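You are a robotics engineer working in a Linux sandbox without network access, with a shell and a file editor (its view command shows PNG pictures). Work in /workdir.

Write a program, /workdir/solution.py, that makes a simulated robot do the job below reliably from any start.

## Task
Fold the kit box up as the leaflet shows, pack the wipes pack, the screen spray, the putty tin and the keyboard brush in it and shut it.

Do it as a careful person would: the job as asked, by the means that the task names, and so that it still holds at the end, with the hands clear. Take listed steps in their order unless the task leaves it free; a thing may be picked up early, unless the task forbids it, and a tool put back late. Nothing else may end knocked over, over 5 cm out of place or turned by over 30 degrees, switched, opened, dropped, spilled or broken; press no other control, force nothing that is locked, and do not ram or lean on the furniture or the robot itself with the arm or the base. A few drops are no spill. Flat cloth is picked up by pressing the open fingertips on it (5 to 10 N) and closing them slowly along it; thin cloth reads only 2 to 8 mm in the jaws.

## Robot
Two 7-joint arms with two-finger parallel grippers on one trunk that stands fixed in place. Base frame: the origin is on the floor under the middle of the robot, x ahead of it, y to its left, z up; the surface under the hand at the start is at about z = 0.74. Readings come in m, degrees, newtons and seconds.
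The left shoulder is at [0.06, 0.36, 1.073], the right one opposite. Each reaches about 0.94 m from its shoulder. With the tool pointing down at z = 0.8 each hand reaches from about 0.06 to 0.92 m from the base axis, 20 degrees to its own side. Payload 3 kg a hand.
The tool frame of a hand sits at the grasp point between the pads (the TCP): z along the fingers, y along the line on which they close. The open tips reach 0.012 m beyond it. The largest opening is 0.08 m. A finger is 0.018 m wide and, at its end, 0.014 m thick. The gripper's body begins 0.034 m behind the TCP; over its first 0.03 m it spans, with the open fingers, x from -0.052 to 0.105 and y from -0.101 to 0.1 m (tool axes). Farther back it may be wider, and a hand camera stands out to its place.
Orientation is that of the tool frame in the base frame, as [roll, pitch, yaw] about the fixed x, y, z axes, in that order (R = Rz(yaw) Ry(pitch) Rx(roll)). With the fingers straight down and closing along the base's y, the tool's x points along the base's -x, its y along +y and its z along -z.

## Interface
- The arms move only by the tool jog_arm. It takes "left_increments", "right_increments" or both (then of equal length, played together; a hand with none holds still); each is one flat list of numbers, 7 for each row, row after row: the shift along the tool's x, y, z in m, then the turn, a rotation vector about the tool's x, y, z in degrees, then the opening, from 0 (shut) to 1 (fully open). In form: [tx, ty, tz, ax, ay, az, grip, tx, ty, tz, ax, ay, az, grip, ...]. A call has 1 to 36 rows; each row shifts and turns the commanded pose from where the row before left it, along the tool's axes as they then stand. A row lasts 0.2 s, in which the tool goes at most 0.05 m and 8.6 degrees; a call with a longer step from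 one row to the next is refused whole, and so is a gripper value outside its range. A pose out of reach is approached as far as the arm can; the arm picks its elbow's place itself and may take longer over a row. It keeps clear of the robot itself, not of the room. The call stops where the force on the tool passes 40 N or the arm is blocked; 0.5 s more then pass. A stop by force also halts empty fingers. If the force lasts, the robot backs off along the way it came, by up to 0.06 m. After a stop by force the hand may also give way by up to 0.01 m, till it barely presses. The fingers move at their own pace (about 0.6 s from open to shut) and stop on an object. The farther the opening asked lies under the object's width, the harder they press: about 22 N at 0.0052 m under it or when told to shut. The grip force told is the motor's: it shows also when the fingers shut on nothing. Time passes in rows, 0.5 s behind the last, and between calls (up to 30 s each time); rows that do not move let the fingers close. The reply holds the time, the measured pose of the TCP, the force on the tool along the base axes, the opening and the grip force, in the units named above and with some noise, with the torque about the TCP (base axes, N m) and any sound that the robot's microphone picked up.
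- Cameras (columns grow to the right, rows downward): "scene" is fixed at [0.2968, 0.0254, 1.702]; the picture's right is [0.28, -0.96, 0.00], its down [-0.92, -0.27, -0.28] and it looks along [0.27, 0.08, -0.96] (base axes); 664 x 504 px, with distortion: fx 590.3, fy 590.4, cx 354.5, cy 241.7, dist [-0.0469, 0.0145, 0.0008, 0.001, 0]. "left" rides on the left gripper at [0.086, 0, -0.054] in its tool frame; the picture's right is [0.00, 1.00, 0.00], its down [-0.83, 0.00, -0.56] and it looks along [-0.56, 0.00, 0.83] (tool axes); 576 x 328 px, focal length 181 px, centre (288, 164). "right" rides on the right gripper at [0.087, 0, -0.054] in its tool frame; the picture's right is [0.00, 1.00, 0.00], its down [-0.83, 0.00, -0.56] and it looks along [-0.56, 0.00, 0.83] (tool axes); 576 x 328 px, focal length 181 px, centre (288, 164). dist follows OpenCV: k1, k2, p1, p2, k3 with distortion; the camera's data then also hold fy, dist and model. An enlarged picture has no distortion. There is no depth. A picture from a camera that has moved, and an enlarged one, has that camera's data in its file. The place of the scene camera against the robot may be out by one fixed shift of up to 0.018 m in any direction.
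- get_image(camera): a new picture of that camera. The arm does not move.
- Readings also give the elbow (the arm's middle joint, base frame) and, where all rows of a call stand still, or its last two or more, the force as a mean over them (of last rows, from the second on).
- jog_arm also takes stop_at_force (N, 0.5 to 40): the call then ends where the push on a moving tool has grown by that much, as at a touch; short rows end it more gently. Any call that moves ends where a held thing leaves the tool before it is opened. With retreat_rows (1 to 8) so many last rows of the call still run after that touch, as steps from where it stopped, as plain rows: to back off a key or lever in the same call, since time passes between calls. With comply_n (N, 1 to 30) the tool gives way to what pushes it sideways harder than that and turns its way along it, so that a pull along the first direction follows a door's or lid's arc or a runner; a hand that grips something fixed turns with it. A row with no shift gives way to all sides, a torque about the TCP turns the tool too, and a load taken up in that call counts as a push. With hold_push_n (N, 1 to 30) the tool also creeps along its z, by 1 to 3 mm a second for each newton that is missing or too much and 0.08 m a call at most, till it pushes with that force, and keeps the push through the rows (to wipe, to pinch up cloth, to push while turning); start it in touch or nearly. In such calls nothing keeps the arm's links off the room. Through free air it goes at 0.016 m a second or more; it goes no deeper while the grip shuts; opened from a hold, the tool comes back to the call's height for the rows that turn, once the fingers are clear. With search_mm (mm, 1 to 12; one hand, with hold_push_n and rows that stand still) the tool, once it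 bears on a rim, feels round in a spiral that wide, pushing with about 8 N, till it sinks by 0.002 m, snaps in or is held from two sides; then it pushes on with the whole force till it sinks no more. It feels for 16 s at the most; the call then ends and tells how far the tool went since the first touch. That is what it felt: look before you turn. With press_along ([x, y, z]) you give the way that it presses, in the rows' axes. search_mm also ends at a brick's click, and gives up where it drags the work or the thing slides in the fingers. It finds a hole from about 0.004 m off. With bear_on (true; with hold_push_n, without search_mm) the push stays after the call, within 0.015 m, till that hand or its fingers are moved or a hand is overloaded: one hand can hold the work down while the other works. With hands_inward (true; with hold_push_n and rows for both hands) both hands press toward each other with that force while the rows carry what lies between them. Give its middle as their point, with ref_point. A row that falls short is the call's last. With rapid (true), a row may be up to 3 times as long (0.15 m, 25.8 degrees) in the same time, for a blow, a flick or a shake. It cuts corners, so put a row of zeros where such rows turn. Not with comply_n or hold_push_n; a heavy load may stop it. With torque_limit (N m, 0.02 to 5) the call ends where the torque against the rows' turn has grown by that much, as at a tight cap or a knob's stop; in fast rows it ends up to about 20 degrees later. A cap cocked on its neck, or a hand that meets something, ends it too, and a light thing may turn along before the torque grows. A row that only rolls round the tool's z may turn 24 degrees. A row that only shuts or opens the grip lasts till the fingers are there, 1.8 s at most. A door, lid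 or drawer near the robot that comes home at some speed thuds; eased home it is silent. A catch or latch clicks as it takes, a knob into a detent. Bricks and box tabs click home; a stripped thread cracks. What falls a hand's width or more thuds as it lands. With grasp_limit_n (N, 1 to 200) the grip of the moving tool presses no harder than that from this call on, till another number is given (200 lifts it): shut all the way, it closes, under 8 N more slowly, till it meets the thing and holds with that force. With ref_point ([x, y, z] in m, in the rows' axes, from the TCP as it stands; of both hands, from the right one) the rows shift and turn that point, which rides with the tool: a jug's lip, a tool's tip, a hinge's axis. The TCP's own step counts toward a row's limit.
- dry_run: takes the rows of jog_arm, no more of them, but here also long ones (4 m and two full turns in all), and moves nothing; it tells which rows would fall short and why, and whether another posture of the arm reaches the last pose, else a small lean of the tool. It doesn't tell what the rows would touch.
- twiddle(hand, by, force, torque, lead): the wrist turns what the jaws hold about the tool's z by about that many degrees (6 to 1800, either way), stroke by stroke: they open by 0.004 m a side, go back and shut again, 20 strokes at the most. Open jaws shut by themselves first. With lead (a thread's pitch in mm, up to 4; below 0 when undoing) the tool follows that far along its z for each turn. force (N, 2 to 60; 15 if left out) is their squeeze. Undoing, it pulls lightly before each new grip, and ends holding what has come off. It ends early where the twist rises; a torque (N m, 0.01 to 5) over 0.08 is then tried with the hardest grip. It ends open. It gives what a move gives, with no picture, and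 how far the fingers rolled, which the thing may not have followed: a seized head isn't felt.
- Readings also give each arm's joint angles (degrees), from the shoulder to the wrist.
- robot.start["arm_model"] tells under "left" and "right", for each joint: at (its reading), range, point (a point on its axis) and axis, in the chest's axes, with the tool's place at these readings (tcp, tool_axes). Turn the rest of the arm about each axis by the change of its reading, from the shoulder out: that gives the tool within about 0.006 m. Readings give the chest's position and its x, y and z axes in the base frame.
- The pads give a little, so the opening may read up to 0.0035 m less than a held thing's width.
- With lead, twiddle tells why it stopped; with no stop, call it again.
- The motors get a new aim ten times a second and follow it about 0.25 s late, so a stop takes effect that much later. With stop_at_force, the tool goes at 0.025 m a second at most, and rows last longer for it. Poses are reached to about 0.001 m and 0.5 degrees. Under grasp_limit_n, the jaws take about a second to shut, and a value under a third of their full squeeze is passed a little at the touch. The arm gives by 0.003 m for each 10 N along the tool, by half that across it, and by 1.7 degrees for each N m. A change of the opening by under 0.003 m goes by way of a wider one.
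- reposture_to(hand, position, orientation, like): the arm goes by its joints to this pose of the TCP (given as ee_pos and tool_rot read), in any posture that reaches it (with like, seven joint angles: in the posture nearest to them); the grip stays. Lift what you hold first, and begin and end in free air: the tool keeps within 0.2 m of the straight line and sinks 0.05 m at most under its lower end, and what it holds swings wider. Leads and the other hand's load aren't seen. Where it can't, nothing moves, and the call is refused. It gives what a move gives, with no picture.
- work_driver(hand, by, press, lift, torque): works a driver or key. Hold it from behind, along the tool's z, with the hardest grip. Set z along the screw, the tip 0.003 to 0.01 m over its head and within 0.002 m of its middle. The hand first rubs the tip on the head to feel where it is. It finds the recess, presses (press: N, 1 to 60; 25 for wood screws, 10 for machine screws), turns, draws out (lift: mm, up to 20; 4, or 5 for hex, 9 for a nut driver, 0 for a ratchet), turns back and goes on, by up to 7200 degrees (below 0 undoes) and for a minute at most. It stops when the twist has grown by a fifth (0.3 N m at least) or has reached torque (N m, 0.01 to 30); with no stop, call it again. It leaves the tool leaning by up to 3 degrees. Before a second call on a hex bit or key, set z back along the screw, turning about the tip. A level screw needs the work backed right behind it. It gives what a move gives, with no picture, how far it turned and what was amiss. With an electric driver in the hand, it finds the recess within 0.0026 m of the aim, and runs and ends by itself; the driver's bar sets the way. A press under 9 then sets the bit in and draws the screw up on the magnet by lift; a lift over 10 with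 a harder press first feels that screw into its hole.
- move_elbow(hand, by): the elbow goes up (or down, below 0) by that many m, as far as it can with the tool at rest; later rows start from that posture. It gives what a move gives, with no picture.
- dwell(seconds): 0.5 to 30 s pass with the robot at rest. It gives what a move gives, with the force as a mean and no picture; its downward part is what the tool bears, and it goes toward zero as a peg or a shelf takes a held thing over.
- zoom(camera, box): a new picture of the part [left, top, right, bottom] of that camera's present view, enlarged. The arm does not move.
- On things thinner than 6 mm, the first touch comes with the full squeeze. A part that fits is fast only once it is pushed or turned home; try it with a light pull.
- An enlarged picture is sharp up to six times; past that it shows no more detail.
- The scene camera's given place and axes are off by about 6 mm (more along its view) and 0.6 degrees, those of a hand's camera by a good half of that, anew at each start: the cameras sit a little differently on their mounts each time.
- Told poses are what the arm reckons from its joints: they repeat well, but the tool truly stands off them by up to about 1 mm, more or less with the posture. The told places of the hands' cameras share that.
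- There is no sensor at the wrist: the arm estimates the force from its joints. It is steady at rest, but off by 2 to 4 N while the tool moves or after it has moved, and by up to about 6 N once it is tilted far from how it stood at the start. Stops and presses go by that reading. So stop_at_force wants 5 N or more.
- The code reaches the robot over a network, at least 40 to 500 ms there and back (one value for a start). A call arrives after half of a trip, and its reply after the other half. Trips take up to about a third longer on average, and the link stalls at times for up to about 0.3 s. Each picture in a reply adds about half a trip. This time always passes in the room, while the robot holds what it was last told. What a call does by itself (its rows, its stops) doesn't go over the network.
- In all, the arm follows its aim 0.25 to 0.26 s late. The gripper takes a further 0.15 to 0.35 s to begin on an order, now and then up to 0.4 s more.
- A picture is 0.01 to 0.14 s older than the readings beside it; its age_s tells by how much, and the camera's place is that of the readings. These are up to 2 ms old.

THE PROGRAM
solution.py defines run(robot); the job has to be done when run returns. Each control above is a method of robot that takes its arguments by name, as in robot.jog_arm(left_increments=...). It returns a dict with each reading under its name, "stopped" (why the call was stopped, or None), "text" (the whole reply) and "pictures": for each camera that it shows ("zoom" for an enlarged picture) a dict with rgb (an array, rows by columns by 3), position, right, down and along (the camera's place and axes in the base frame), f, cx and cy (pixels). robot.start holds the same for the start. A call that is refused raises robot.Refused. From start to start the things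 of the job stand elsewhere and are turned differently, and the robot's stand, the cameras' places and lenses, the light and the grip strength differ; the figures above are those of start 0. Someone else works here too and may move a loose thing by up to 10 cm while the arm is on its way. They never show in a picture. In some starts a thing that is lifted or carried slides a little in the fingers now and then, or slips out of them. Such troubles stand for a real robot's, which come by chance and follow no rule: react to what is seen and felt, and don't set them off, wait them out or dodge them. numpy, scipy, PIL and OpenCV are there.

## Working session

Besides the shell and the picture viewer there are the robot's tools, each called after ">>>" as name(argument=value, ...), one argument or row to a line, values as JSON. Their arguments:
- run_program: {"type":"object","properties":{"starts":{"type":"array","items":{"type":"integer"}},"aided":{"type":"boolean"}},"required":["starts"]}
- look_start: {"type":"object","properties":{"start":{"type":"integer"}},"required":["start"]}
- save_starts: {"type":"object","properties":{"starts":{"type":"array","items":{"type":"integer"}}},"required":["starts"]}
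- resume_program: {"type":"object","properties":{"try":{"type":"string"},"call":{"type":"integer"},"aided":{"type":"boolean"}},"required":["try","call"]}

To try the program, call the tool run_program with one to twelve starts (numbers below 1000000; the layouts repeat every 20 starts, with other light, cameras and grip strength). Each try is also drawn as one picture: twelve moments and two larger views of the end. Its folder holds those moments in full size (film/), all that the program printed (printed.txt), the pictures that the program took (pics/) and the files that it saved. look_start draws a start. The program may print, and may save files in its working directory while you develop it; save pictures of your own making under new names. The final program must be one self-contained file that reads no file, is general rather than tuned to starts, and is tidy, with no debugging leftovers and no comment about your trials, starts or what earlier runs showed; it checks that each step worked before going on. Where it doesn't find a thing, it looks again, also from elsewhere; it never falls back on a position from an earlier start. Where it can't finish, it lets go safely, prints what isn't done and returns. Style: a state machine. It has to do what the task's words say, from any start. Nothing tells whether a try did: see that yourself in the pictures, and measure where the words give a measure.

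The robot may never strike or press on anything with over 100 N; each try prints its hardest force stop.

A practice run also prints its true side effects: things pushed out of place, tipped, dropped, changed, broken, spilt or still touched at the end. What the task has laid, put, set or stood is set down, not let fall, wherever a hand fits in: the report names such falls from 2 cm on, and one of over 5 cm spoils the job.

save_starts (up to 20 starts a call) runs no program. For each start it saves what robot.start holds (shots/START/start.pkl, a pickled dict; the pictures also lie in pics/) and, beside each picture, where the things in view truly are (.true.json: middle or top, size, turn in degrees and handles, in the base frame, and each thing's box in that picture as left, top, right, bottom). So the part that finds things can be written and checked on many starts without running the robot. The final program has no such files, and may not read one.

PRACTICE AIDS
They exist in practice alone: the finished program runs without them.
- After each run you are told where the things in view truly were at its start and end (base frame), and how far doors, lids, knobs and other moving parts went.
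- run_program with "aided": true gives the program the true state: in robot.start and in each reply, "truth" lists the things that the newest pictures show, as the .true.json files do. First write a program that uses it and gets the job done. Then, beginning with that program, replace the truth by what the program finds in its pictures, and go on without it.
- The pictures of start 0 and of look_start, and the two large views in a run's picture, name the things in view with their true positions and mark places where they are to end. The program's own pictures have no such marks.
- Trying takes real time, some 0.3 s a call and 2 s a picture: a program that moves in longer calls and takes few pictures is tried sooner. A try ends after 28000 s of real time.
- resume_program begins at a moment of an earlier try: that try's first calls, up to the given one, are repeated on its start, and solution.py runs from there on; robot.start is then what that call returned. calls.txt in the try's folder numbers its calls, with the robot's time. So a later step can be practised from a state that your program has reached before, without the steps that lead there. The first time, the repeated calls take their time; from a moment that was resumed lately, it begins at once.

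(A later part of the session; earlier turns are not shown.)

```bash
cd /workdir; ls; ls dev tmp; cat dev/lib0.py; cat tmp/p.sh
```

```text
dev
pics
runs
shots
solution.py
start0
tmp
dev:
e1.py
e10.py
e11.py
e12.py
e13.py
e14.py
e15.py
e16.py
e17.py
e18.py
e19.py
e2.py
e20.py
e21.py
e22.py
e23.py
e24.py
e3.py
e4.py
e5.py
e6.py
e7.py
e8.py
e9.py
lib0.py

tmp:
a.png
b.png
ev.py
geo.py
ik.py
m0.png
m1.png
m2.png
m3.png
mont.py
p.sh
rect.py
t1.py
t2.py
t3.py
t4.py
t5.py
t6.py
top.py
import json, math
import numpy as np
from scipy.spatial.transform import Rotation as Rot
np.set_printoptions(precision=1, suppress=True, linewidth=200)
HANDS = ('left', 'right')

def unit(v):
    v = np.asarray(v, float); return v / np.linalg.norm(v)
def rot(axis, deg):
    return Rot.from_rotvec(unit(axis) * math.radians(deg)).as_matrix()
def frame(z, x=None, y=None):
    z = unit(z)
    if x is not None:
        x = unit(np.asarray(x, float) - z * np.dot(x, z)); y = np.cross(z, x)
    else:
        y = unit(np.asarray(y, float) - z * np.dot(y, z)); x = np.cross(y, z)
    return np.column_stack([x, y, z])

class Bot:
    def __init__(s, robot):
        s.r = robot; s.last = robot.start; s.truth = {}
        s.take(robot.start)
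        s.cmd = {h: s.pose(h) for h in HANDS}
        s.grip = {h: min(1.0, s.last[h + '_width'] / 0.08) for h in HANDS}
        for h in HANDS:
            if s.grip[h] < 0.06: s.grip[h] = 0.0
    def take(s, r):
        if 'left_ee_pos' in r: s.last = r
        s.now = {}
        for t in r.get('truth') or []:
            s.truth[t['name']] = t; s.now[t['name']] = t
        return r
    def pose(s, h):
        return np.array(s.last[h + '_ee_pos'], float), Rot.from_euler('xyz', s.last[h + '_tool_rot'], degrees=True).as_matrix()
    def force(s, h): return np.array(s.last[h + '_ft_force'])
    def sync(s, h): s.cmd[h] = s.pose(h)
    def go(s, left=None, right=None, step=0.04, turn=8.0, settle=0, **kw):
        """left/right: list of (p, R[, grip]) way points, played together."""
        way = {h: w for h, w in (('left', left), ('right', right)) if w is not None}
        way = {h: ([w] if isinstance(w, tuple) else list(w)) for h, w in way.items()}
        n = max(len(w) for w in way.values())
        poses = {h: [] for h in way}
        cur = {h: (*s.cmd[h], s.grip[h]) for h in way}
        for i in range(n):
            nxt = {}; k = 1
            for h, w in way.items():
                t = w[min(i, len(w) - 1)]
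                p = cur[h][0] if t[0] is None else np.asarray(t[0], float)
                R = cur[h][1] if t[1] is None else t[1]
                g = t[2] if len(t) > 2 else cur[h][2]
                rv = Rot.from_matrix(cur[h][1].T @ R).as_rotvec()
                nxt[h] = (p, R, g, rv)
                k = max(k, math.ceil(np.linalg.norm(p - cur[h][0]) / step - 1e-6), math.ceil(math.degrees(np.linalg.norm(rv)) / turn - 1e-6))
            for h in way:
                p, R, g, rv = nxt[h]
                for j in range(1, k + 1):
                    poses[h].append((cur[h][0] + (p - cur[h][0]) * j / k, cur[h][1] @ Rot.from_rotvec(rv * j / k).as_matrix(), g))
                cur[h] = (p, R, g)
        for h in way: poses[h] += [poses[h][-1]] * settle
        N = len(next(iter(poses.values())))
        for a in range(0, N, 36):
            args = {}
            for h in way:
                p0, R0 = s.cmd[h]; rows = []
                for p, R, g in poses[h][a:a + 36]:
                    rows += [*(R0.T @ (p - p0)), *np.degrees(Rot.from_matrix(R0.T @ R).as_rotvec()), g]
                    p0, R0 = p, R
                args[h + '_increments'] = [float(v) for v in rows]
                s.cmd[h] = (p0, R0); s.grip[h] = g
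            r = s.take(s.r.jog_arm(**args, **kw))
            extra = [l for l in r['text'].split('\n') if not l.startswith(('t:', 'left_', 'right_', 'chest', 'left joints', 'right joints'))]
            extra = [l[:160] for l in extra if 'changed by as much as was asked' not in l and not l.startswith('stops so far')]
            if extra: print('   !', extra)
            if 'out of reach' in r['text']:
                joints(s); s.log('SHORT'); raise SystemExit
            if r['stopped'] or 'hold_push_n' in kw or 'comply_n' in kw:
                for h in way: s.sync(h)
            if r['stopped']: break
        return r
    def zoom_at(s, P, half, cam='scene'):
        c = s.scene
        d = np.asarray(P) - c['position']; z = d @ c['along']
        u = c['cx'] + c['f'] * (d @ c['right']) / z; v = c['cy'] + c['f'] * (d @ c['down']) / z
        w = half * c['f'] / z; hh = w * 504 / 664
        u = min(max(u, w), 664 - w); v = min(max(v, hh), 504 - hh)
        return s.take(s.r.zoom(camera=cam, box=[int(u - w), int(v - hh), int(u + w), int(v + hh)]))
    def box(s):
        t = s.truth['kit box']; c = np.array(t['centre'])
        yaw = t['yaw']
        for n in ('kit box lid', 'kit box back wall'):
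            pass
        s.Rb = rot([0, 0, 1], yaw); s.ob = np.array([c[0], c[1], 0.74])
    def P(s, x, y, z): return s.ob + s.Rb @ np.array([x, y, z]) / 1000
    def B(s, p): return s.Rb.T @ (np.asarray(p) - s.ob) * 1000
    def F(s, z, x=None, y=None): return s.Rb @ frame(z, x, y)
    def log(s, tag=''):
        out = f"{tag} t={s.last['t']:.0f}"
        for h in HANDS:
            out += f" | {h[0].upper()} {s.B(s.pose(h)[0])} F{s.Rb.T @ s.force(h)} w{s.last[h + '_width'] * 1000:.0f}"
        short = lambda n: ''.join(w[0] for w in n.split()[2:]) if n not in ('kit box lid flap',) else 'flap'
        out += ' | ' + ' '.join(f"{short(n)}={t['now']:.0f}" for n, t in sorted(s.now.items()) if 'now' in t and abs(t['now']) > 0.4)
        if 'kit box' in s.now:
            t = s.now['kit box']; out += f" box{s.B(t['centre'])} yaw{t['yaw']:.0f} tilt{t['tilt']}"
        print(out)
def cs(a): return math.cos(math.radians(a)), math.sin(math.radians(a))
DOWN = frame([0, 0, -1], x=[-1, 0, 0])
def Rx(a): return rot([1, 0, 0], a)
def Ry(a): return rot([0, 1, 0], a)
def Rz(a): return rot([0, 0, 1], a)
def at(b, pt, R, tp=(0, 0, 12), w=None):
    p = b.P(*(np.asarray(pt, float) - R @ np.asarray(tp, float)))
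    return (p, b.Rb @ R) if w is None else (p, b.Rb @ R, w / 80)
def press(b, h, F, d=(0, 0, -1), n=4):
    """plain position push along d until the force has grown by F"""
    d = np.asarray(d, float); f0 = -b.force(h) @ d
    for i in range(n + 4):
        f = -b.force(h) @ d - f0
        if abs(f - F) < max(1.5, 0.12 * F): break
        s = min(0.006, (F - f) * 0.0003 + (0.002 if f < 2 else 0))
        b.go(**{h: (b.cmd[h][0] + d * s, None)}, step=0.002, settle=2)
    return f
def shift(b, h, v): return (b.cmd[h][0] + b.Rb @ np.asarray(v, float) / 1000, None)
def joints(b): print('   J', b.last['left_joint angles'], b.last['right_joint angles'])
def resumed(robot, start=1):
    import pickle
    b = Bot(robot); b.scene = pickle.load(open(f'/workdir/shots/{start}/start.pkl', 'rb'))['pictures']['scene']; b.box(); return b

TOE = (-8.6, 0, 12)
def LEN(sg): return frame([0, 0, -1], x=[sg, 0, 0])
def TRV(sg): return frame([0, 0, -1], x=[0, sg, 0])

from scipy.optimize import least_squares
import pickle
MODEL = pickle.load(open('/workdir/shots/0/start.pkl', 'rb'))['arm_model']
def chain_fk(h, q):
    m = MODEL[h]; R = np.eye(3); p = np.array([0, 0, 1.073]); pts = []
    for ax, pt, a0, a in zip(m['axis'], np.array(m['point']), m['at'], q):
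        pts.append(R @ pt + p); r = rot(ax, a - a0); p = p + R @ (pt - r @ pt); R = R @ r
    S, E, W = pts[0], pts[3], pts[4]
    u = unit(W - S); up = unit(np.array([0, 0, 1]) - u * u[2])
    sw = math.degrees(math.atan2((E - S) @ np.cross(up, u), (E - S) @ up)) * (1 if h == 'left' else -1)
    return R @ np.array(m['tcp']) + p, R @ np.array(m['tool_axes']).T, sw
def posture(b, h, pose, sw=42):
    p, R = pose[:2]; lo, hi = np.array(MODEL[h]['range']).T
    yaw = math.degrees(math.atan2(-R[1, 0], -R[0, 0])) * (1 if h == 'left' else -1)
    if yaw > 80: yaw -= 360
    def res(q):
        pp, RR, s = chain_fk(h, q)
        return np.r_[(pp - p) * 1000, np.degrees(Rot.from_matrix(R.T @ RR).as_rotvec()) * 2, s - sw]
    q = least_squares(res, [20 - sw * 0.8, 45, sw * 1.1, 120, -sw, 40, np.clip(55 + yaw, -200, 110)], bounds=(lo + 3, hi - 3), max_nfev=60).x
    r = b.take(b.r.reposture_to(hand=h, position=[float(v) for v in p], orientation=[float(v) for v in Rot.from_matrix(R).as_euler('xyz', degrees=True)], like=[float(v) for v in q]))
    b.sync(h); print('   posture', h, q, r[h + '_joint angles'], r['t'], r['stopped'])
def swivels(b): print('   swivel', [round(chain_fk(h, b.last[h + '_joint angles'])[2]) for h in HANDS], b.last['left_joint angles'], b.last['right_joint angles'])

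def edge(hx, L, th, lam, pre, zmin=5.5):
    """toe (outward, height) for a panel at angle th"""
    c, s = cs(th)
    if th < 90 - lam:
        ex, ez = hx + L * c + 1.5 * s, 1.5 + L * s - 1.5 * c
        z = max(zmin, ez - 8); x = ex - (ez - z) * math.tan(math.radians(lam))
        return x - pre, z
    r = L - 8
    return hx + r * c + (1.5 - pre) * s, 1.5 + r * s - (1.5 - pre) * c
#!/bin/bash
# print the newest run's log
d=$(ls -d /workdir/runs/* | tail -1); echo $d
cut -c1-${1:-230} $d/printed.txt | sed -e 's/fw=.. //' -e 's/iw=.. //' -e 's/lfe=.. //' -e 's/rfe=.. //' -e 's/wt=.. //' -e 's/[lr]s=89 //g'
tail -1 $d/calls.txt; date
```

```bash
cd /workdir; cat dev/e24.py; tail -30 runs/042_start1/calls.txt; ls runs/042_start1
```

```text
def run(robot):
    b = resumed(robot)
    b.zoom_at(b.P(0, 200, 0), 0.15); b.box()
    b.go(right=[at(b, (0, 150, 60), TRV(-1), w=60), at(b, (0, 150, 5), TRV(-1))], left=[at(b, (0, 320, 100), TRV(1), w=80)], settle=1)
    press(b, 'right', 32); b.box(); b.log('held'); swivels(b)
    for sg, t0 in ((1, 9), (-1, 85)):
        R = Ry(sg * 5) @ Rx(-22) @ TRV(1)
        def f(th, pre):
            x, z = edge(74.5, 38.2, th, 5, pre, 4)
            return at(b, (sg * x, 255, z), R, (0, sg * 40, 12), 80)
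        b.go(left=[at(b, (sg * 125, 255, 60), R, (0, sg * 40, 12), 80), f(t0, -10)], settle=1)
        b.go(left=[f(t, p) for t, p in ((9, 4), (16, 6), (22, 6), (30, 6), (45, 6), (60, 6), (75, 5), (90, 5), (110, 4), (130, 3), (150, 3), (170, 4)) if t >= t0], step=0.008, settle=4); b.log('170')
        b.go(left=[f(150, 0), f(120, -2), f(100, -4), f(85, -6), at(b, (sg * 90, 255, 60), R, (0, sg * 40, 12), 80)], step=0.015, settle=1); b.log('rel'); b.box()
    R = Rx(-15) @ TRV(1)
    def f(th, pre):
        y, z = edge(291, 40, th, 15, pre)
        return at(b, (0, y, z), R, TOE, 40)
    b.go(left=[at(b, (0, 310, 70), R, TOE, 40), f(85, -6)], settle=1)
    b.go(left=[f(90, 3), f(110, 3), f(130, 3), f(150, 2), f(170, 4)], step=0.008, settle=15); b.log('170')
    b.go(left=[f(150, 0), f(120, -2), f(100, -4), f(80, -6), at(b, (0, 310, 70), R, TOE, 40)], step=0.015, settle=1); b.log('rel')
    b.go(right=[shift(b, 'right', (0, 0, 10)), shift(b, 'right', (0, 0, 90))], step=0.02, settle=1); b.log('free')
    b.zoom_at(b.P(0, 120, 20), 0.2); b.box()
    RH = Rx(33) @ TRV(-1)
    b.go(right=[at(b, (0, -60, 100), TRV(-1), w=80), at(b, (0, -86, 70), RH), at(b, (0, -86, 55), RH)], left=[at(b, (0, 290, 100), DOWN, w=30)], settle=1)
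    press(b, 'right', 22); b.log('stand'); b.box()
    b.go(left=[at(b, (0, 289, 16), DOWN), (None, None, 0)], settle=3); b.log('pinch')
    p0, R0 = b.cmd['left']; c = b.P(0, 84, 1.5); A = b.P(0, 291, 1.5); ax = b.Rb @ np.array([1., 0, 0])
    f = lambda a: (c + rot(ax, a) @ (A - c) + rot(ax, a * 0.55) @ (p0 - A), rot(ax, a * 0.55) @ R0)
    b.go(left=[f(a) for a in (10, 20, 30, 40, 50, 58)], step=0.03, settle=1); b.log('58'); swivels(b)
    b.go(left=[f(a) for a in (45, 35, 28)] + [(None, None, 0.4)], step=0.03, settle=2); b.log('open')
    b.go(left=shift(b, 'left', (0, 0, 60)), settle=1); b.log('off')
143 353.1 s jog_arm
144 355.1 s jog_arm
145 359.8 s jog_arm
146 362.6 s jog_arm
147 364.7 s jog_arm
148 365.0 s zoom
149 367.1 s jog_arm
150 368.9 s jog_arm
151 370.8 s jog_arm
152 372.7 s jog_arm
153 374.3 s jog_arm
154 377.1 s jog_arm
155 383.0 s jog_arm
156 385.4 s jog_arm
157 387.8 s jog_arm
158 391.6 s jog_arm
159 394.1 s jog_arm
160 395.7 s jog_arm
161 401.6 s jog_arm
162 405.2 s jog_arm
163 407.2 s jog_arm
164 407.6 s zoom
165 413.2 s jog_arm
166 415.0 s jog_arm
167 416.9 s jog_arm
168 418.3 s jog_arm
169 421.4 s jog_arm
170 424.7 s jog_arm
171 427.5 s jog_arm
172 429.0 s jog_arm
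calls.txt
film
film.png
pics
printed.txt
solution.py
```

View /workdir/start0/pics/000_scene.png

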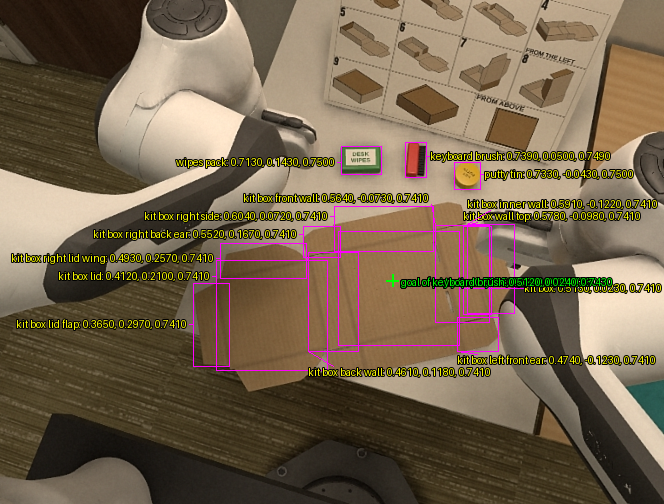

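```bash
cd /workdir; for f in e6 e9 e13 e14 e16; do echo "#### $f"; cat dev/$f.py; done
```

```text
#### e6
def run(robot):
    b = Bot(robot); b.scene = robot.start['pictures']['scene']; b.box()
    b.zoom_at(b.P(0, 0, 0), 0.14)
    Y = 15
    RH = Ry(20) @ DOWN
    b.go(left=[at(b, (-138, 60, 150), DOWN, (-8.6, 0, 12), 60), at(b, (-134, Y, 4), DOWN, (-8.6, 0, 12))],
         right=[at(b, (100, -20, 150), RH, (-8.6, 0, 12), 80), at(b, (103, Y, 6), RH, (-8.6, 0, 12))], settle=2)
    press(b, 'left', 4); z0 = b.B(b.pose('left')[0])[2] - 12 + 0.2
    b.go(left=at(b, (-132, Y, z0), DOWN, (-8.6, 0, 12)), step=0.002, settle=2)
    press(b, 'right', 18); b.box()
    pre = 7
    def arc(a): return at(b, (78.8 - (207 - pre) * cs(a)[0], Y, z0 + (207 - pre) * cs(a)[1]), Ry(-min(a,30) / 3) @ DOWN, (-8.6, 0, 12))
    b.go(left=arc(0), step=0.002, settle=2)
    b.go(left=[arc(a) for a in (3, 6, 10, 15, 20, 25, 30, 35, 40, 45, 50)], step=0.02, settle=1); b.log('a50')
    b.go(left=[arc(a) for a in (45, 40, 35, 30)], step=0.01, settle=1); b.log('a30')
    b.go(right=[shift(b, 'right', (0, 0, 10)), shift(b, 'right', (8, 0, 30)), shift(b, 'right', (20, 0, 60))], step=0.005, settle=1); b.log('off')
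    b.go(left=[at(b, (-150, Y, 60), DOWN, (-8.6, 0, 12))], step=0.01, settle=1); b.log('free')
    b.take(robot.dwell(seconds=10)); b.log('10s'); b.box()
    # near wall pinned by L, far edge lifted by R
    th = b.now['kit box right side']['now']
    ex, ez = 157.6 + 49.5 * cs(th)[0], 49.5 * cs(th)[1]; L = math.hypot(ex, ez); a0 = math.degrees(math.atan2(ez, ex))
    b.go(left=[at(b, (-98, Y, 30), DOWN, w=80), at(b, (-98, Y, 6), DOWN)], right=[at(b, (ex - 70, Y, 60), Ry(10) @ DOWN, (8.6, 0, 12), 60), at(b, (ex - 72, Y, 4), Ry(10) @ DOWN, (8.6, 0, 12))], settle=2)
    press(b, 'left', 18); b.log('down'); b.box()
    def arc2(a, pre=5):
        return at(b, (-78.8 + (L - pre) * cs(a + a0)[0], Y, 4 - ez + (L - pre) * cs(a + a0)[1]), Ry(10) @ DOWN, (8.6, 0, 12))
    b.go(right=arc2(0), step=0.002, settle=2); b.log('push')
    b.go(right=[arc2(a) for a in (3, 6, 10, 15, 20)], step=0.02, settle=1); b.log('a20')
    b.go(right=[arc2(a, 8) for a in (25, 30, 35, 40, 45)], step=0.02, settle=1); b.log('a45'); joints(b)
    b.take(robot.dwell(seconds=5)); b.log('5s')
    b.go(right=[arc2(a, 8) for a in (40, 35, 30, 25)], step=0.01, settle=1); b.log('a25')
    b.go(left=[shift(b, 'left', (0, 0, 10)), shift(b, 'left', (-8, 0, 30)), shift(b, 'left', (-20, 0, 60))], step=0.005, settle=1); b.log('off')
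    b.go(right=[at(b, (150, Y, 60), Ry(10) @ DOWN, (8.6, 0, 12))], step=0.01, settle=1); b.log('free')
#### e9
def run(robot):
    b = Bot(robot); b.box()
    Y = 0
    def toe(sg, x, z, beta=10): return at(b, (sg * x, Y, z), Ry(sg * beta) @ frame([0, 0, -1], x=[sg, 0, 0]), (-8.6, 0, 12), 70)
    def xz(th):
        c, s = cs(th)
        ex, ez = 78.8 + 49.5 * c + 1.5 * s, 1.5 + 49.5 * s - 1.5 * c
        if th <= 80:
            z = max(4.5, min(ez - 13, 32)); return ex - (ez - z) * math.tan(math.radians(10)), z
        return 78.8 + 1.5 / s + 30.5 * c / s, 32
    def way(sg, ths, pre): return [toe(sg, xz(t)[0] - pre, xz(t)[1], 10 + max(0, t - 90) / 4) for t in ths]
    def sq(ths, pre, **kw): b.go(left=way(-1, ths, pre), right=way(1, ths, pre), **kw)
    b.go(right=[at(b, (150, 0, 120), Rz(-90 * k) @ DOWN) for k in (0, -1, -2)], turn=20, rapid=True)
    b.go(left=[toe(-1, 140, 60), toe(-1, 132, 4.5)], right=[toe(1, 140, 60), toe(1, 132, 4.5)], settle=1)
    sq([20, 30, 40, 50, 60, 70, 80], 4, step=0.005); b.log('80')
    sq([95, 110], 3, step=0.005); b.log('110')
    sq([125], 3, step=0.005); b.log('125')
    sq([135], 2, step=0.005); b.log('135'); joints(b)
    b.take(robot.dwell(seconds=4))
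    sq([120, 100, 80, 55], -3, step=0.01, settle=1); b.log('rel')
    b.box()
    TR = Rx(15) @ Rz(90) @ DOWN
    b.go(left=[at(b, (-130, 30, 130), DOWN, w=80), at(b, (0, 100, 100), DOWN), at(b, (0, 100, 6), DOWN)], right=[at(b, (130, -50, 130), Rz(180) @ DOWN, w=0), at(b, (120, -170, 100), TR)], settle=1)
    press(b, 'left', 15); b.log('held'); b.box()
    for sg, name in ((1, 'right'), (-1, 'left')):
        ths = b.truth[f'kit box {name} side']['now']
        def ear(ph, extra=0, z=25):
            c, s = cs(ph); off = 17 * abs(c) + 8.6 * abs(s) + 1.5 + extra
            return at(b, (sg * (78.8 + 30 * cs(ths)[0] - 36 * s + off * c), -80.7 - 36 * c - off * s, z), TR)
        b.go(right=[ear(-10, 12, 90), ear(-10, 12)], settle=1)
        b.go(right=[ear(p) for p in (0, 20, 40, 60, 80)], step=0.015, settle=1); b.log('e80')
        b.go(right=[ear(p) for p in (100, 120, 140)], step=0.015, settle=1); b.log('e140'); joints(b)
        b.go(right=[ear(p) for p in (120, 100, 80, 60, 45)] + [ear(45, 10, 90)], step=0.02, settle=1); b.log('rel')
    robot.get_image(camera='right'); robot.get_image(camera='left')
#### e13
def run(robot):
    b = resumed(robot)
    b.zoom_at(b.P(0, -80, 20), 0.10); b.box()
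    TR = Rx(15) @ Rz(90) @ DOWN; XL = 42
    b.go(left=[at(b, (-130, 30, 130), DOWN, w=80), at(b, (XL, 100, 100), DOWN), at(b, (XL, 100, 6), DOWN)], right=[at(b, (130, -50, 130), Rz(180) @ DOWN, w=0), at(b, (120, -170, 100), TR)], settle=1)
    press(b, 'left', 20); b.box()
    for sg, name in ((1, 'right'), (-1, 'left')):
        def ear(ph, extra=0, z=25):
            c, s = cs(ph); off = 17 * abs(c) + 8.6 * abs(s) + 1.5 + extra
            return at(b, (sg * (78.8 + 30 * cs(77)[0] - 36 * s + off * c), -80.7 - 36 * c - off * s, z), TR)
        b.go(right=[ear(-10, 12, 90), ear(-10, 12)], settle=0)
        b.go(right=[ear(p) for p in (0, 20, 40, 60, 80, 100, 115)], step=0.015, settle=1); b.log('e115')
        b.go(right=[ear(p) for p in (100, 80, 60, 40)] + [ear(35, 10, 90)], step=0.02); b.log('rel')
    T0 = Rz(90) @ DOWN; TOE = (-8.6, 0, 12)
    def toe(y, z, beta=0): return at(b, (0, y, z), Rx(beta) @ T0, TOE, 0)
    b.go(right=[toe(-195, 100), toe(-193, 4)], settle=2)
    press(b, 'right', 4); z0 = b.B(b.pose('right')[0])[2] - 12 + 0.2
    b.go(right=toe(-191, z0), step=0.002, settle=2)
    def arc(a, r=102 - 6): return toe(-84 - r * cs(a)[0], z0 + r * cs(a)[1], min(a, 30) / 3)
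    b.go(right=arc(0), step=0.002, settle=1)
    b.go(right=[arc(a) for a in (4, 8, 14, 20, 30, 40, 50)], step=0.012, settle=1); b.log('a50')
    b.go(right=[arc(a) for a in (40, 30, 25)] + [arc(22, 112)], step=0.012, settle=1); b.log('rel')
    W = 30; XR = -40
    def B(y, z, w=W): return at(b, (XR, y, z), DOWN, (0, w / 2 + 14.3, 12), w)
    def chain(a, T, d):
        return np.array([-84 - 49.2 * cs(a)[0] - d * cs(T)[0] - 1.5 * cs(T)[1], 1.5 + 49.2 * cs(a)[1] + d * cs(T)[1] - 1.5 * cs(T)[0]])
    def face(a, T, beta=-18, drop=14):
        e = chain(a, T, 55) + drop * np.array([cs(beta)[1], -cs(beta)[0]])
        return B(e[0] + 2.5, e[1])
    b.go(right=[B(-205, 45), B(-198, 18)], settle=1)
    b.go(right=[face(*p) for p in ((14, 21), (20, 35), (24, 50), (26, 65), (26, 80), (26, 95), (26, 108))], step=0.01, settle=1); b.log('T108')
    def on(a, T): e = chain(a, T, 41); return B(e[0] + 2 * cs(T)[1], e[1] + 1.5 * cs(T)[0])
    b.go(right=[on(45, 118), on(60, 130), on(72, 146), on(80, 162)], step=0.01, settle=1); b.log('80,162')
    b.go(right=[on(86, 172), on(92, 180)], step=0.005, settle=1); b.log('92,180')
    def straddle(yA, z, w): return at(b, (XR, yA + w / 2, z), DOWN, w=w)
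    b.go(right=[straddle(-87, 46, 30)], step=0.003, settle=1); b.log('z46')
    b.go(right=[straddle(-83, 38, 30)], step=0.003, settle=1); b.log('z38')
    b.go(right=[straddle(-83, 25, 28), straddle(-83, 14, 24)], step=0.005, settle=1); b.log('z14')
    b.go(right=[straddle(-84, 14, w) for w in (18, 12)] + [(None, None, 0)], step=0.005, settle=3); b.log('shut')
    b.go(right=[(None, None, 0.3)], settle=3); b.log('opened'); b.go(right=shift(b, 'right', (0, 0, 100)), settle=1); b.log('off')
    robot.get_image(camera='right')
#### e14
def run(robot):
    b = resumed(robot)
    def st(yA, z, w, R=DOWN): return at(b, (-40, yA + w / 2, z), R, w=w)
    b.go(right=[st(-87, 6, 29), st(-87, 11, 29)], step=0.003, settle=2); b.log('up')
    b.go(right=[st(-86, 11, 22), st(-86, 11, 20)[:2] + (0,)], step=0.003, settle=3); b.log('shut'); print(b.last['right_grasp_force'])
    b.take(robot.dwell(seconds=6)); b.log('6s')
    for i in range(3):
        w = b.last['right_width'] * 1000
        b.go(right=[(None, None, (w + 3.5) / 80)] * 2 + [(None, None, 0)], settle=2); b.log('again')
    robot.get_image(camera='left')
    b.take(robot.zoom(camera='left', box=[208, 150, 368, 241]))
#### e16

def run(robot):
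    b = resumed(robot)
    b.zoom_at(b.P(0, -60, 20), 0.1); b.box()
    T0 = Rz(90) @ DOWN
    b.go(right=[at(b, (0, -81, 100), DOWN, w=0), at(b, (0, -81, 56), DOWN)], settle=1); b.log('above')
    for F in (8, 8, 8):
        press(b, 'right', F); b.log('pressed')
    print(b.last['text'])
    b.go(right=shift(b, 'right', (0, 0, 40)), settle=1); b.log('off')
    b.go(right=[at(b, (0, -200, 150), DOWN)], left=[at(b, (0, 60, 150), Rz(90) @ DOWN), at(b, (0, 0, 60), Rz(90) @ DOWN)], settle=1)
    robot.get_image(camera='left')
    b.take(robot.zoom(camera='left', box=[168, 0, 408, 137]))
```

```bash
cd /workdir; for f in e19 e22 e23; do echo "#### $f"; cat dev/$f.py; done; cat tmp/t2.py; cat tmp/mont.py
```

```text
#### e19

def about(pose, b, pivot, Rb, frac=1.0, axis=None, a=0):
    """pose (world) turned about an axis through pivot (box frame)"""
    p, R = pose; c = b.P(*pivot); ax = b.Rb @ np.asarray(axis, float)
    return (c + rot(ax, a) @ (p - c), rot(ax, a * frac) @ R)
def run(robot):
    b = resumed(robot)
    b.zoom_at(b.P(0, 150, 0), 0.17); b.box()
    TL = Rx(-15) @ TRV(1)
    b.go(right=[at(b, (0, -81, 80), TRV(-1), w=80), at(b, (0, -81, 55), TRV(-1))], left=[at(b, (-120, 200, 150), TRV(1), w=0), at(b, (-120, 140, 100), TL)], settle=1)
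    press(b, 'right', 20); b.box(); b.log('held')
    for sg in (-1, 1):
        def ear(ph, extra=0, z=25):
            c, s = cs(ph); off = 17 * abs(c) + 8.6 * abs(s) + 1.5 + extra
            return at(b, (sg * (78.8 - 36 * s + off * c), 80.7 + 36 * c + off * s, z), TL)
        b.go(left=[ear(-10, 12, 90), ear(-10, 12)])
        b.go(left=[ear(p) for p in (0, 20, 40, 60, 80, 100, 120, 135, 145)], step=0.015, settle=1); b.log('e145')
        b.take(robot.dwell(seconds=2))
        b.go(left=[ear(p) for p in (120, 100, 80, 60)] + [ear(55, 10, 90)], step=0.02); b.log('rel')
    b.go(right=[at(b, (0, -81, 90), TRV(-1)), at(b, (0, -81, 90), DOWN, w=30), at(b, (0, -81, 26), DOWN), (None, None, 0)], settle=3); b.log('pinch')
    home = b.cmd['right']
    for sg in (-1, 1):
        b.go(left=[at(b, (sg * 60, 220, 70), TRV(1), w=60), at(b, (sg * 95, 220, 50), LEN(sg)), at(b, (sg * 95, 220, 5), LEN(sg))], settle=1)
        press(b, 'left', 28); b.log('pin')
        f = lambda a: about(home, b, (sg * 74.5, 0, 1.5), None, 0.75, (0, sg, 0), a)
        b.go(right=[f(a) for a in (10, 20, 30, 40, 50)], step=0.02, settle=1); b.log('roll'); joints(b)
        b.go(right=[f(a) for a in (40, 30, 22)], step=0.02, settle=1); b.log('back')
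        b.go(left=[shift(b, 'left', (0, 0, 10)), shift(b, 'left', (sg * 5, 0, 60))], step=0.01)
        b.go(right=[f(a) for a in (10, 0)], step=0.02, settle=1); b.log('down')
    b.go(left=[at(b, (0, 312, 70), TRV(1), w=70), at(b, (0, 312, 5), TRV(1))], settle=1)
    press(b, 'left', 28); b.log('pin')
    def f(a):
        p, R = home; c = b.P(0, 291, 1.5); B = b.P(0, 108, 1.5); ax = b.Rb @ np.array([-1., 0, 0])
        B2 = c + rot(ax, a) @ (B - c); t = max(a * 0.6, a - 14)
        return (B2 + rot(ax, t) @ (p - B), rot(ax, t) @ R)
    b.go(right=[f(a) for a in (10, 20, 30, 40, 48)], step=0.03, settle=1); b.log('pitch'); joints(b)
    b.go(right=[f(a) for a in (40, 30, 20)], step=0.03, settle=1); b.log('back')
    b.go(left=[shift(b, 'left', (0, 0, 10)), shift(b, 'left', (0, 5, 60))], step=0.01)
    b.go(right=[f(a) for a in (10, 0)], step=0.02, settle=1); b.log('down')
    b.go(right=[(None, None, 0.4)] * 3 + [shift(b, 'right', (0, 0, 70))], settle=1); b.log('free')
#### e22

def flick(b, h, f, hx, L, pre, ths=(12, 28, 45, 60), z0=None):
    b.go(**{h: [f(hx + L + 5, 40, 3), f(hx + L + 5, 3, 3)]}, settle=1)
    press(b, h, 4)
    z0 = 3 + (b.pose(h)[0][2] - f(hx + L + 5, 3, 3)[0][2]) * 1000 + 0.1
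    b.go(**{h: [f(hx + L + 5, z0, 3), f(hx + L + 1, z0, 3), f(hx + L - 2, z0 - 0.3, 3), f(hx + L - pre, z0 - 1, 3)]}, step=0.004, settle=1); b.log(f'pushed z0={z0:.1f}')
    arc = lambda th: f(hx + (L - pre) * cs(th)[0], z0 - 1 + (L - pre * 0.6) * cs(th)[1], 3 + th / 8)
    b.go(**{h: [arc(t) for t in ths]}, step=0.04, settle=1); b.log('up')
    b.go(**{h: [f(hx + L + 8, 35, 5), f(hx + L + 8, 60, 3)]}, step=0.02, settle=1); b.log('rel')
def run(robot):
    b = Bot(robot); b.scene = robot.start['pictures']['scene']; b.box()
    b.zoom_at(b.P(0, 0, 0), 0.15)
    posture(b, 'left', at(b, (0, 200, 200), TRV(1)), 45); posture(b, 'right', at(b, (0, -120, 200), TRV(-1)), 45)
    b.go(left=[at(b, (0, 70, 60), TRV(1), w=80), at(b, (0, 70, 5), TRV(1))], settle=1)
    press(b, 'left', 30); b.box(); b.log('held')
    for sg, pre in ((-1, 7), (1, 7)):
        def f(x, z, lam): return at(b, (sg * x, -70, z), Ry(sg * lam) @ TRV(-1), (0, -sg * 40, 12), 80)
        flick(b, 'right', f, 78.8, 49.5, pre); b.box()
    b.go(left=[shift(b, 'left', (0, 0, 10)), shift(b, 'left', (0, 0, 80)), at(b, (0, 330, 80), TRV(1), w=40)], right=[at(b, (0, -70, 90), TRV(-1))] * 2 + [at(b, (0, 150, 90), TRV(-1), w=70)], step=0.03)
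    b.go(right=at(b, (0, 150, 5), TRV(-1)), settle=1)
    b.zoom_at(b.P(0, 220, 0), 0.12)
    press(b, 'right', 30); b.log('held')
    def f(y, z, lam): return at(b, (0, y, z), Rx(3 - lam) @ TRV(1), TOE, 40)
    flick(b, 'left', f, 291, 40, 9)
#### e23

def edge(hx, L, th, lam, pre, zmin=5.5):
    """toe (outward, height) for a panel at angle th"""
    c, s = cs(th)
    if th < 90 - lam:
        ex, ez = hx + L * c + 1.5 * s, 1.5 + L * s - 1.5 * c
        z = max(zmin, ez - 8); x = ex - (ez - z) * math.tan(math.radians(lam))
        return x - pre, z
    r = L - 8
    return hx + r * c + (1.5 - pre) * s, 1.5 + r * s - (1.5 - pre) * c
def run(robot):
    b = resumed(robot)
    b.zoom_at(b.P(0, 200, 0), 0.15); b.box()
    b.go(left=shift(b, 'left', (0, 0, 120)), right=shift(b, 'right', (0, 0, 120)))
    posture(b, 'left', at(b, (0, 330, 200), TRV(1)), 50); posture(b, 'right', at(b, (0, 0, 200), TRV(-1)), 45)
    b.go(right=[at(b, (0, 150, 100), TRV(-1), w=30), at(b, (0, 150, 5), TRV(-1))], left=[at(b, (0, 320, 100), TRV(1), w=80)], settle=1)
    press(b, 'right', 28); b.box(); b.log('held'); swivels(b)
    for sg in (-1, 1):
        R = Ry(sg * 5) @ Rx(-22) @ TRV(1)
        def f(th, pre):
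            x, z = edge(74.5, 38.2, th, 5, pre, 6.5)
            return at(b, (sg * x, 255, z), R, (0, sg * 40, 12), 80)
        b.go(left=[at(b, (sg * 120, 255, 55), R, (0, sg * 40, 12), 80), f(15, -5)], settle=1); swivels(b)
        b.go(left=[f(15, 2), f(22, 5), f(30, 6), f(45, 6), f(60, 6), f(75, 5), f(90, 5), f(110, 4), f(130, 3), f(150, 2), f(165, 2)], step=0.008, settle=1); b.log('165')
        b.go(left=[f(150, 0), f(120, -2), f(100, -4), f(80, -6), at(b, (sg * 90, 255, 60), R, (0, sg * 40, 12), 80)], step=0.015, settle=1); b.log('rel')
    R = Rx(-15) @ TRV(1)
    def f(th, pre):
        y, z = edge(291, 40, th, 15, pre)
        return at(b, (0, y, z), R, TOE, 40)
    b.go(left=[at(b, (0, 340, 60), R, TOE, 40), f(18, -5)], settle=1)
    b.go(left=[f(18, 2), f(25, 3), f(35, 3), f(45, 3), f(60, 3), f(75, 3), f(90, 3), f(110, 3), f(130, 3), f(150, 2), f(168, 2)], step=0.008, settle=1); b.log('168')
    b.go(left=[f(150, 0), f(120, -2), f(100, -4), f(80, -6), at(b, (0, 310, 70), R, TOE, 40)], step=0.015, settle=1); b.log('rel')
    b.go(right=[shift(b, 'right', (0, 0, 10)), shift(b, 'right', (0, 0, 80))], step=0.02, settle=1); b.log('free')
    b.take(robot.get_image(camera='right')); b.take(robot.get_image(camera='left'))
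import sys; sys.path.insert(0, 'tmp')
from ik import *
np.set_printoptions(precision=0)
def axes(h, q):
    m = model(h); R = np.eye(3); out = []
    for i in range(7):
        out.append(R @ unit(m['axis'][i])); R = R @ rot(m['axis'][i], q[i] - m['at'][i])
    return out
def segs(h, q, side=-1):
    p, R, P = fk(h, q); A = axes(h, q); W = P[4]; f = A[4] * np.sign(A[4] @ (P[3] - W)); s = A[5] * side; x, y, z = R.T
    return dict(fore=(W + f * 0.36, W + f * 0.24, 0.06), strut=(W + f * 0.2 + s * 0.075, W + s * 0.09, 0.035), j6=(W - s * 0.02, W + s * 0.08, 0.05),
                wrist=(W, p - z * 0.207, 0.048), flange=(p - z * 0.24, p - z * 0.11, 0.046),
                bar=(p - z * 0.064 + y * 0.072, p - z * 0.064 - y * 0.072, 0.033), cam=(p - z * 0.06 - x * 0.025, p - z * 0.06 + x * 0.078, 0.03))
def sd(a, b):
    t = np.linspace(0, 1, 15)[:, None]; A = a[0] + t * (a[1] - a[0]); B = b[0] + t * (b[1] - b[0])
    return np.linalg.norm(A[:, None] - B[None], axis=2).min() - a[2] - b[2]
def near(ql, qr, n=3, sl=-1, sr=-1):
    L, R = segs('left', ql, sl), segs('right', qr, sr)
    return sorted((round(sd(L[a], R[b]) * 1000), a, b) for a in L for b in R)[:n]
if __name__ == '__main__':
    print(model('right')['axis'][5], model('left')['axis'][5])
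    for ql, qr in (([-21.8,77.3,68.3,82.2,-73.8,71,-130.6], [40.9,46.1,11,100.2,-13.8,35.5,65.9]), ([-37.9,76.8,65.7,98.4,-79.5,64.5,-131.1], [35.3,30.4,12.9,110.9,-10.3,39.7,60.4]), ([48.8, 44.5, -39.1, 89.1, 31.7, 57.8, 118.8], [32.4, 16.1, 15.6, 125.5, -7.1, 39.1, 59.0]),
        ([-11.8, 51.2, 30.1, 99.7, -38.0, 39.4, -147.8], [38.6, 28.5, 8.1, 114.6, -6.4, 37.4, 57.9]), ([61.1, 31.7, -28.1, 137.0, -38.0, -4.8, 71.2], [9.6, 61.7, 33.3, 73.4, -17.4, 68.9, -133.4])):
        for s in (-1, 1): print(s, near(ql, qr, 3, s, s))
import sys
from PIL import Image, ImageDraw
def mont(files, out, cols=3, scale=1.0):
    ims=[Image.open(f).convert('RGB') for f in files]
    w=int(max(i.width for i in ims)*scale); h=int(max(i.height for i in ims)*scale)
    rows=(len(ims)+cols-1)//cols
    W=Image.new('RGB',(cols*(w+2),rows*(h+2)))
    for k,(im,f) in enumerate(zip(ims,files)):
        im=im.resize((int(im.width*scale),int(im.height*scale)),Image.LANCZOS)
        ImageDraw.Draw(im).text((3,3),f.split('/')[-1][:-4],fill=(0,255,255))
        W.paste(im,((k%cols)*(w+2),(k//cols)*(h+2)))
    W.save(out)
if __name__=='__main__':
    mont(sys.argv[4:], sys.argv[1], int(sys.argv[2]), float(sys.argv[3]))
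```

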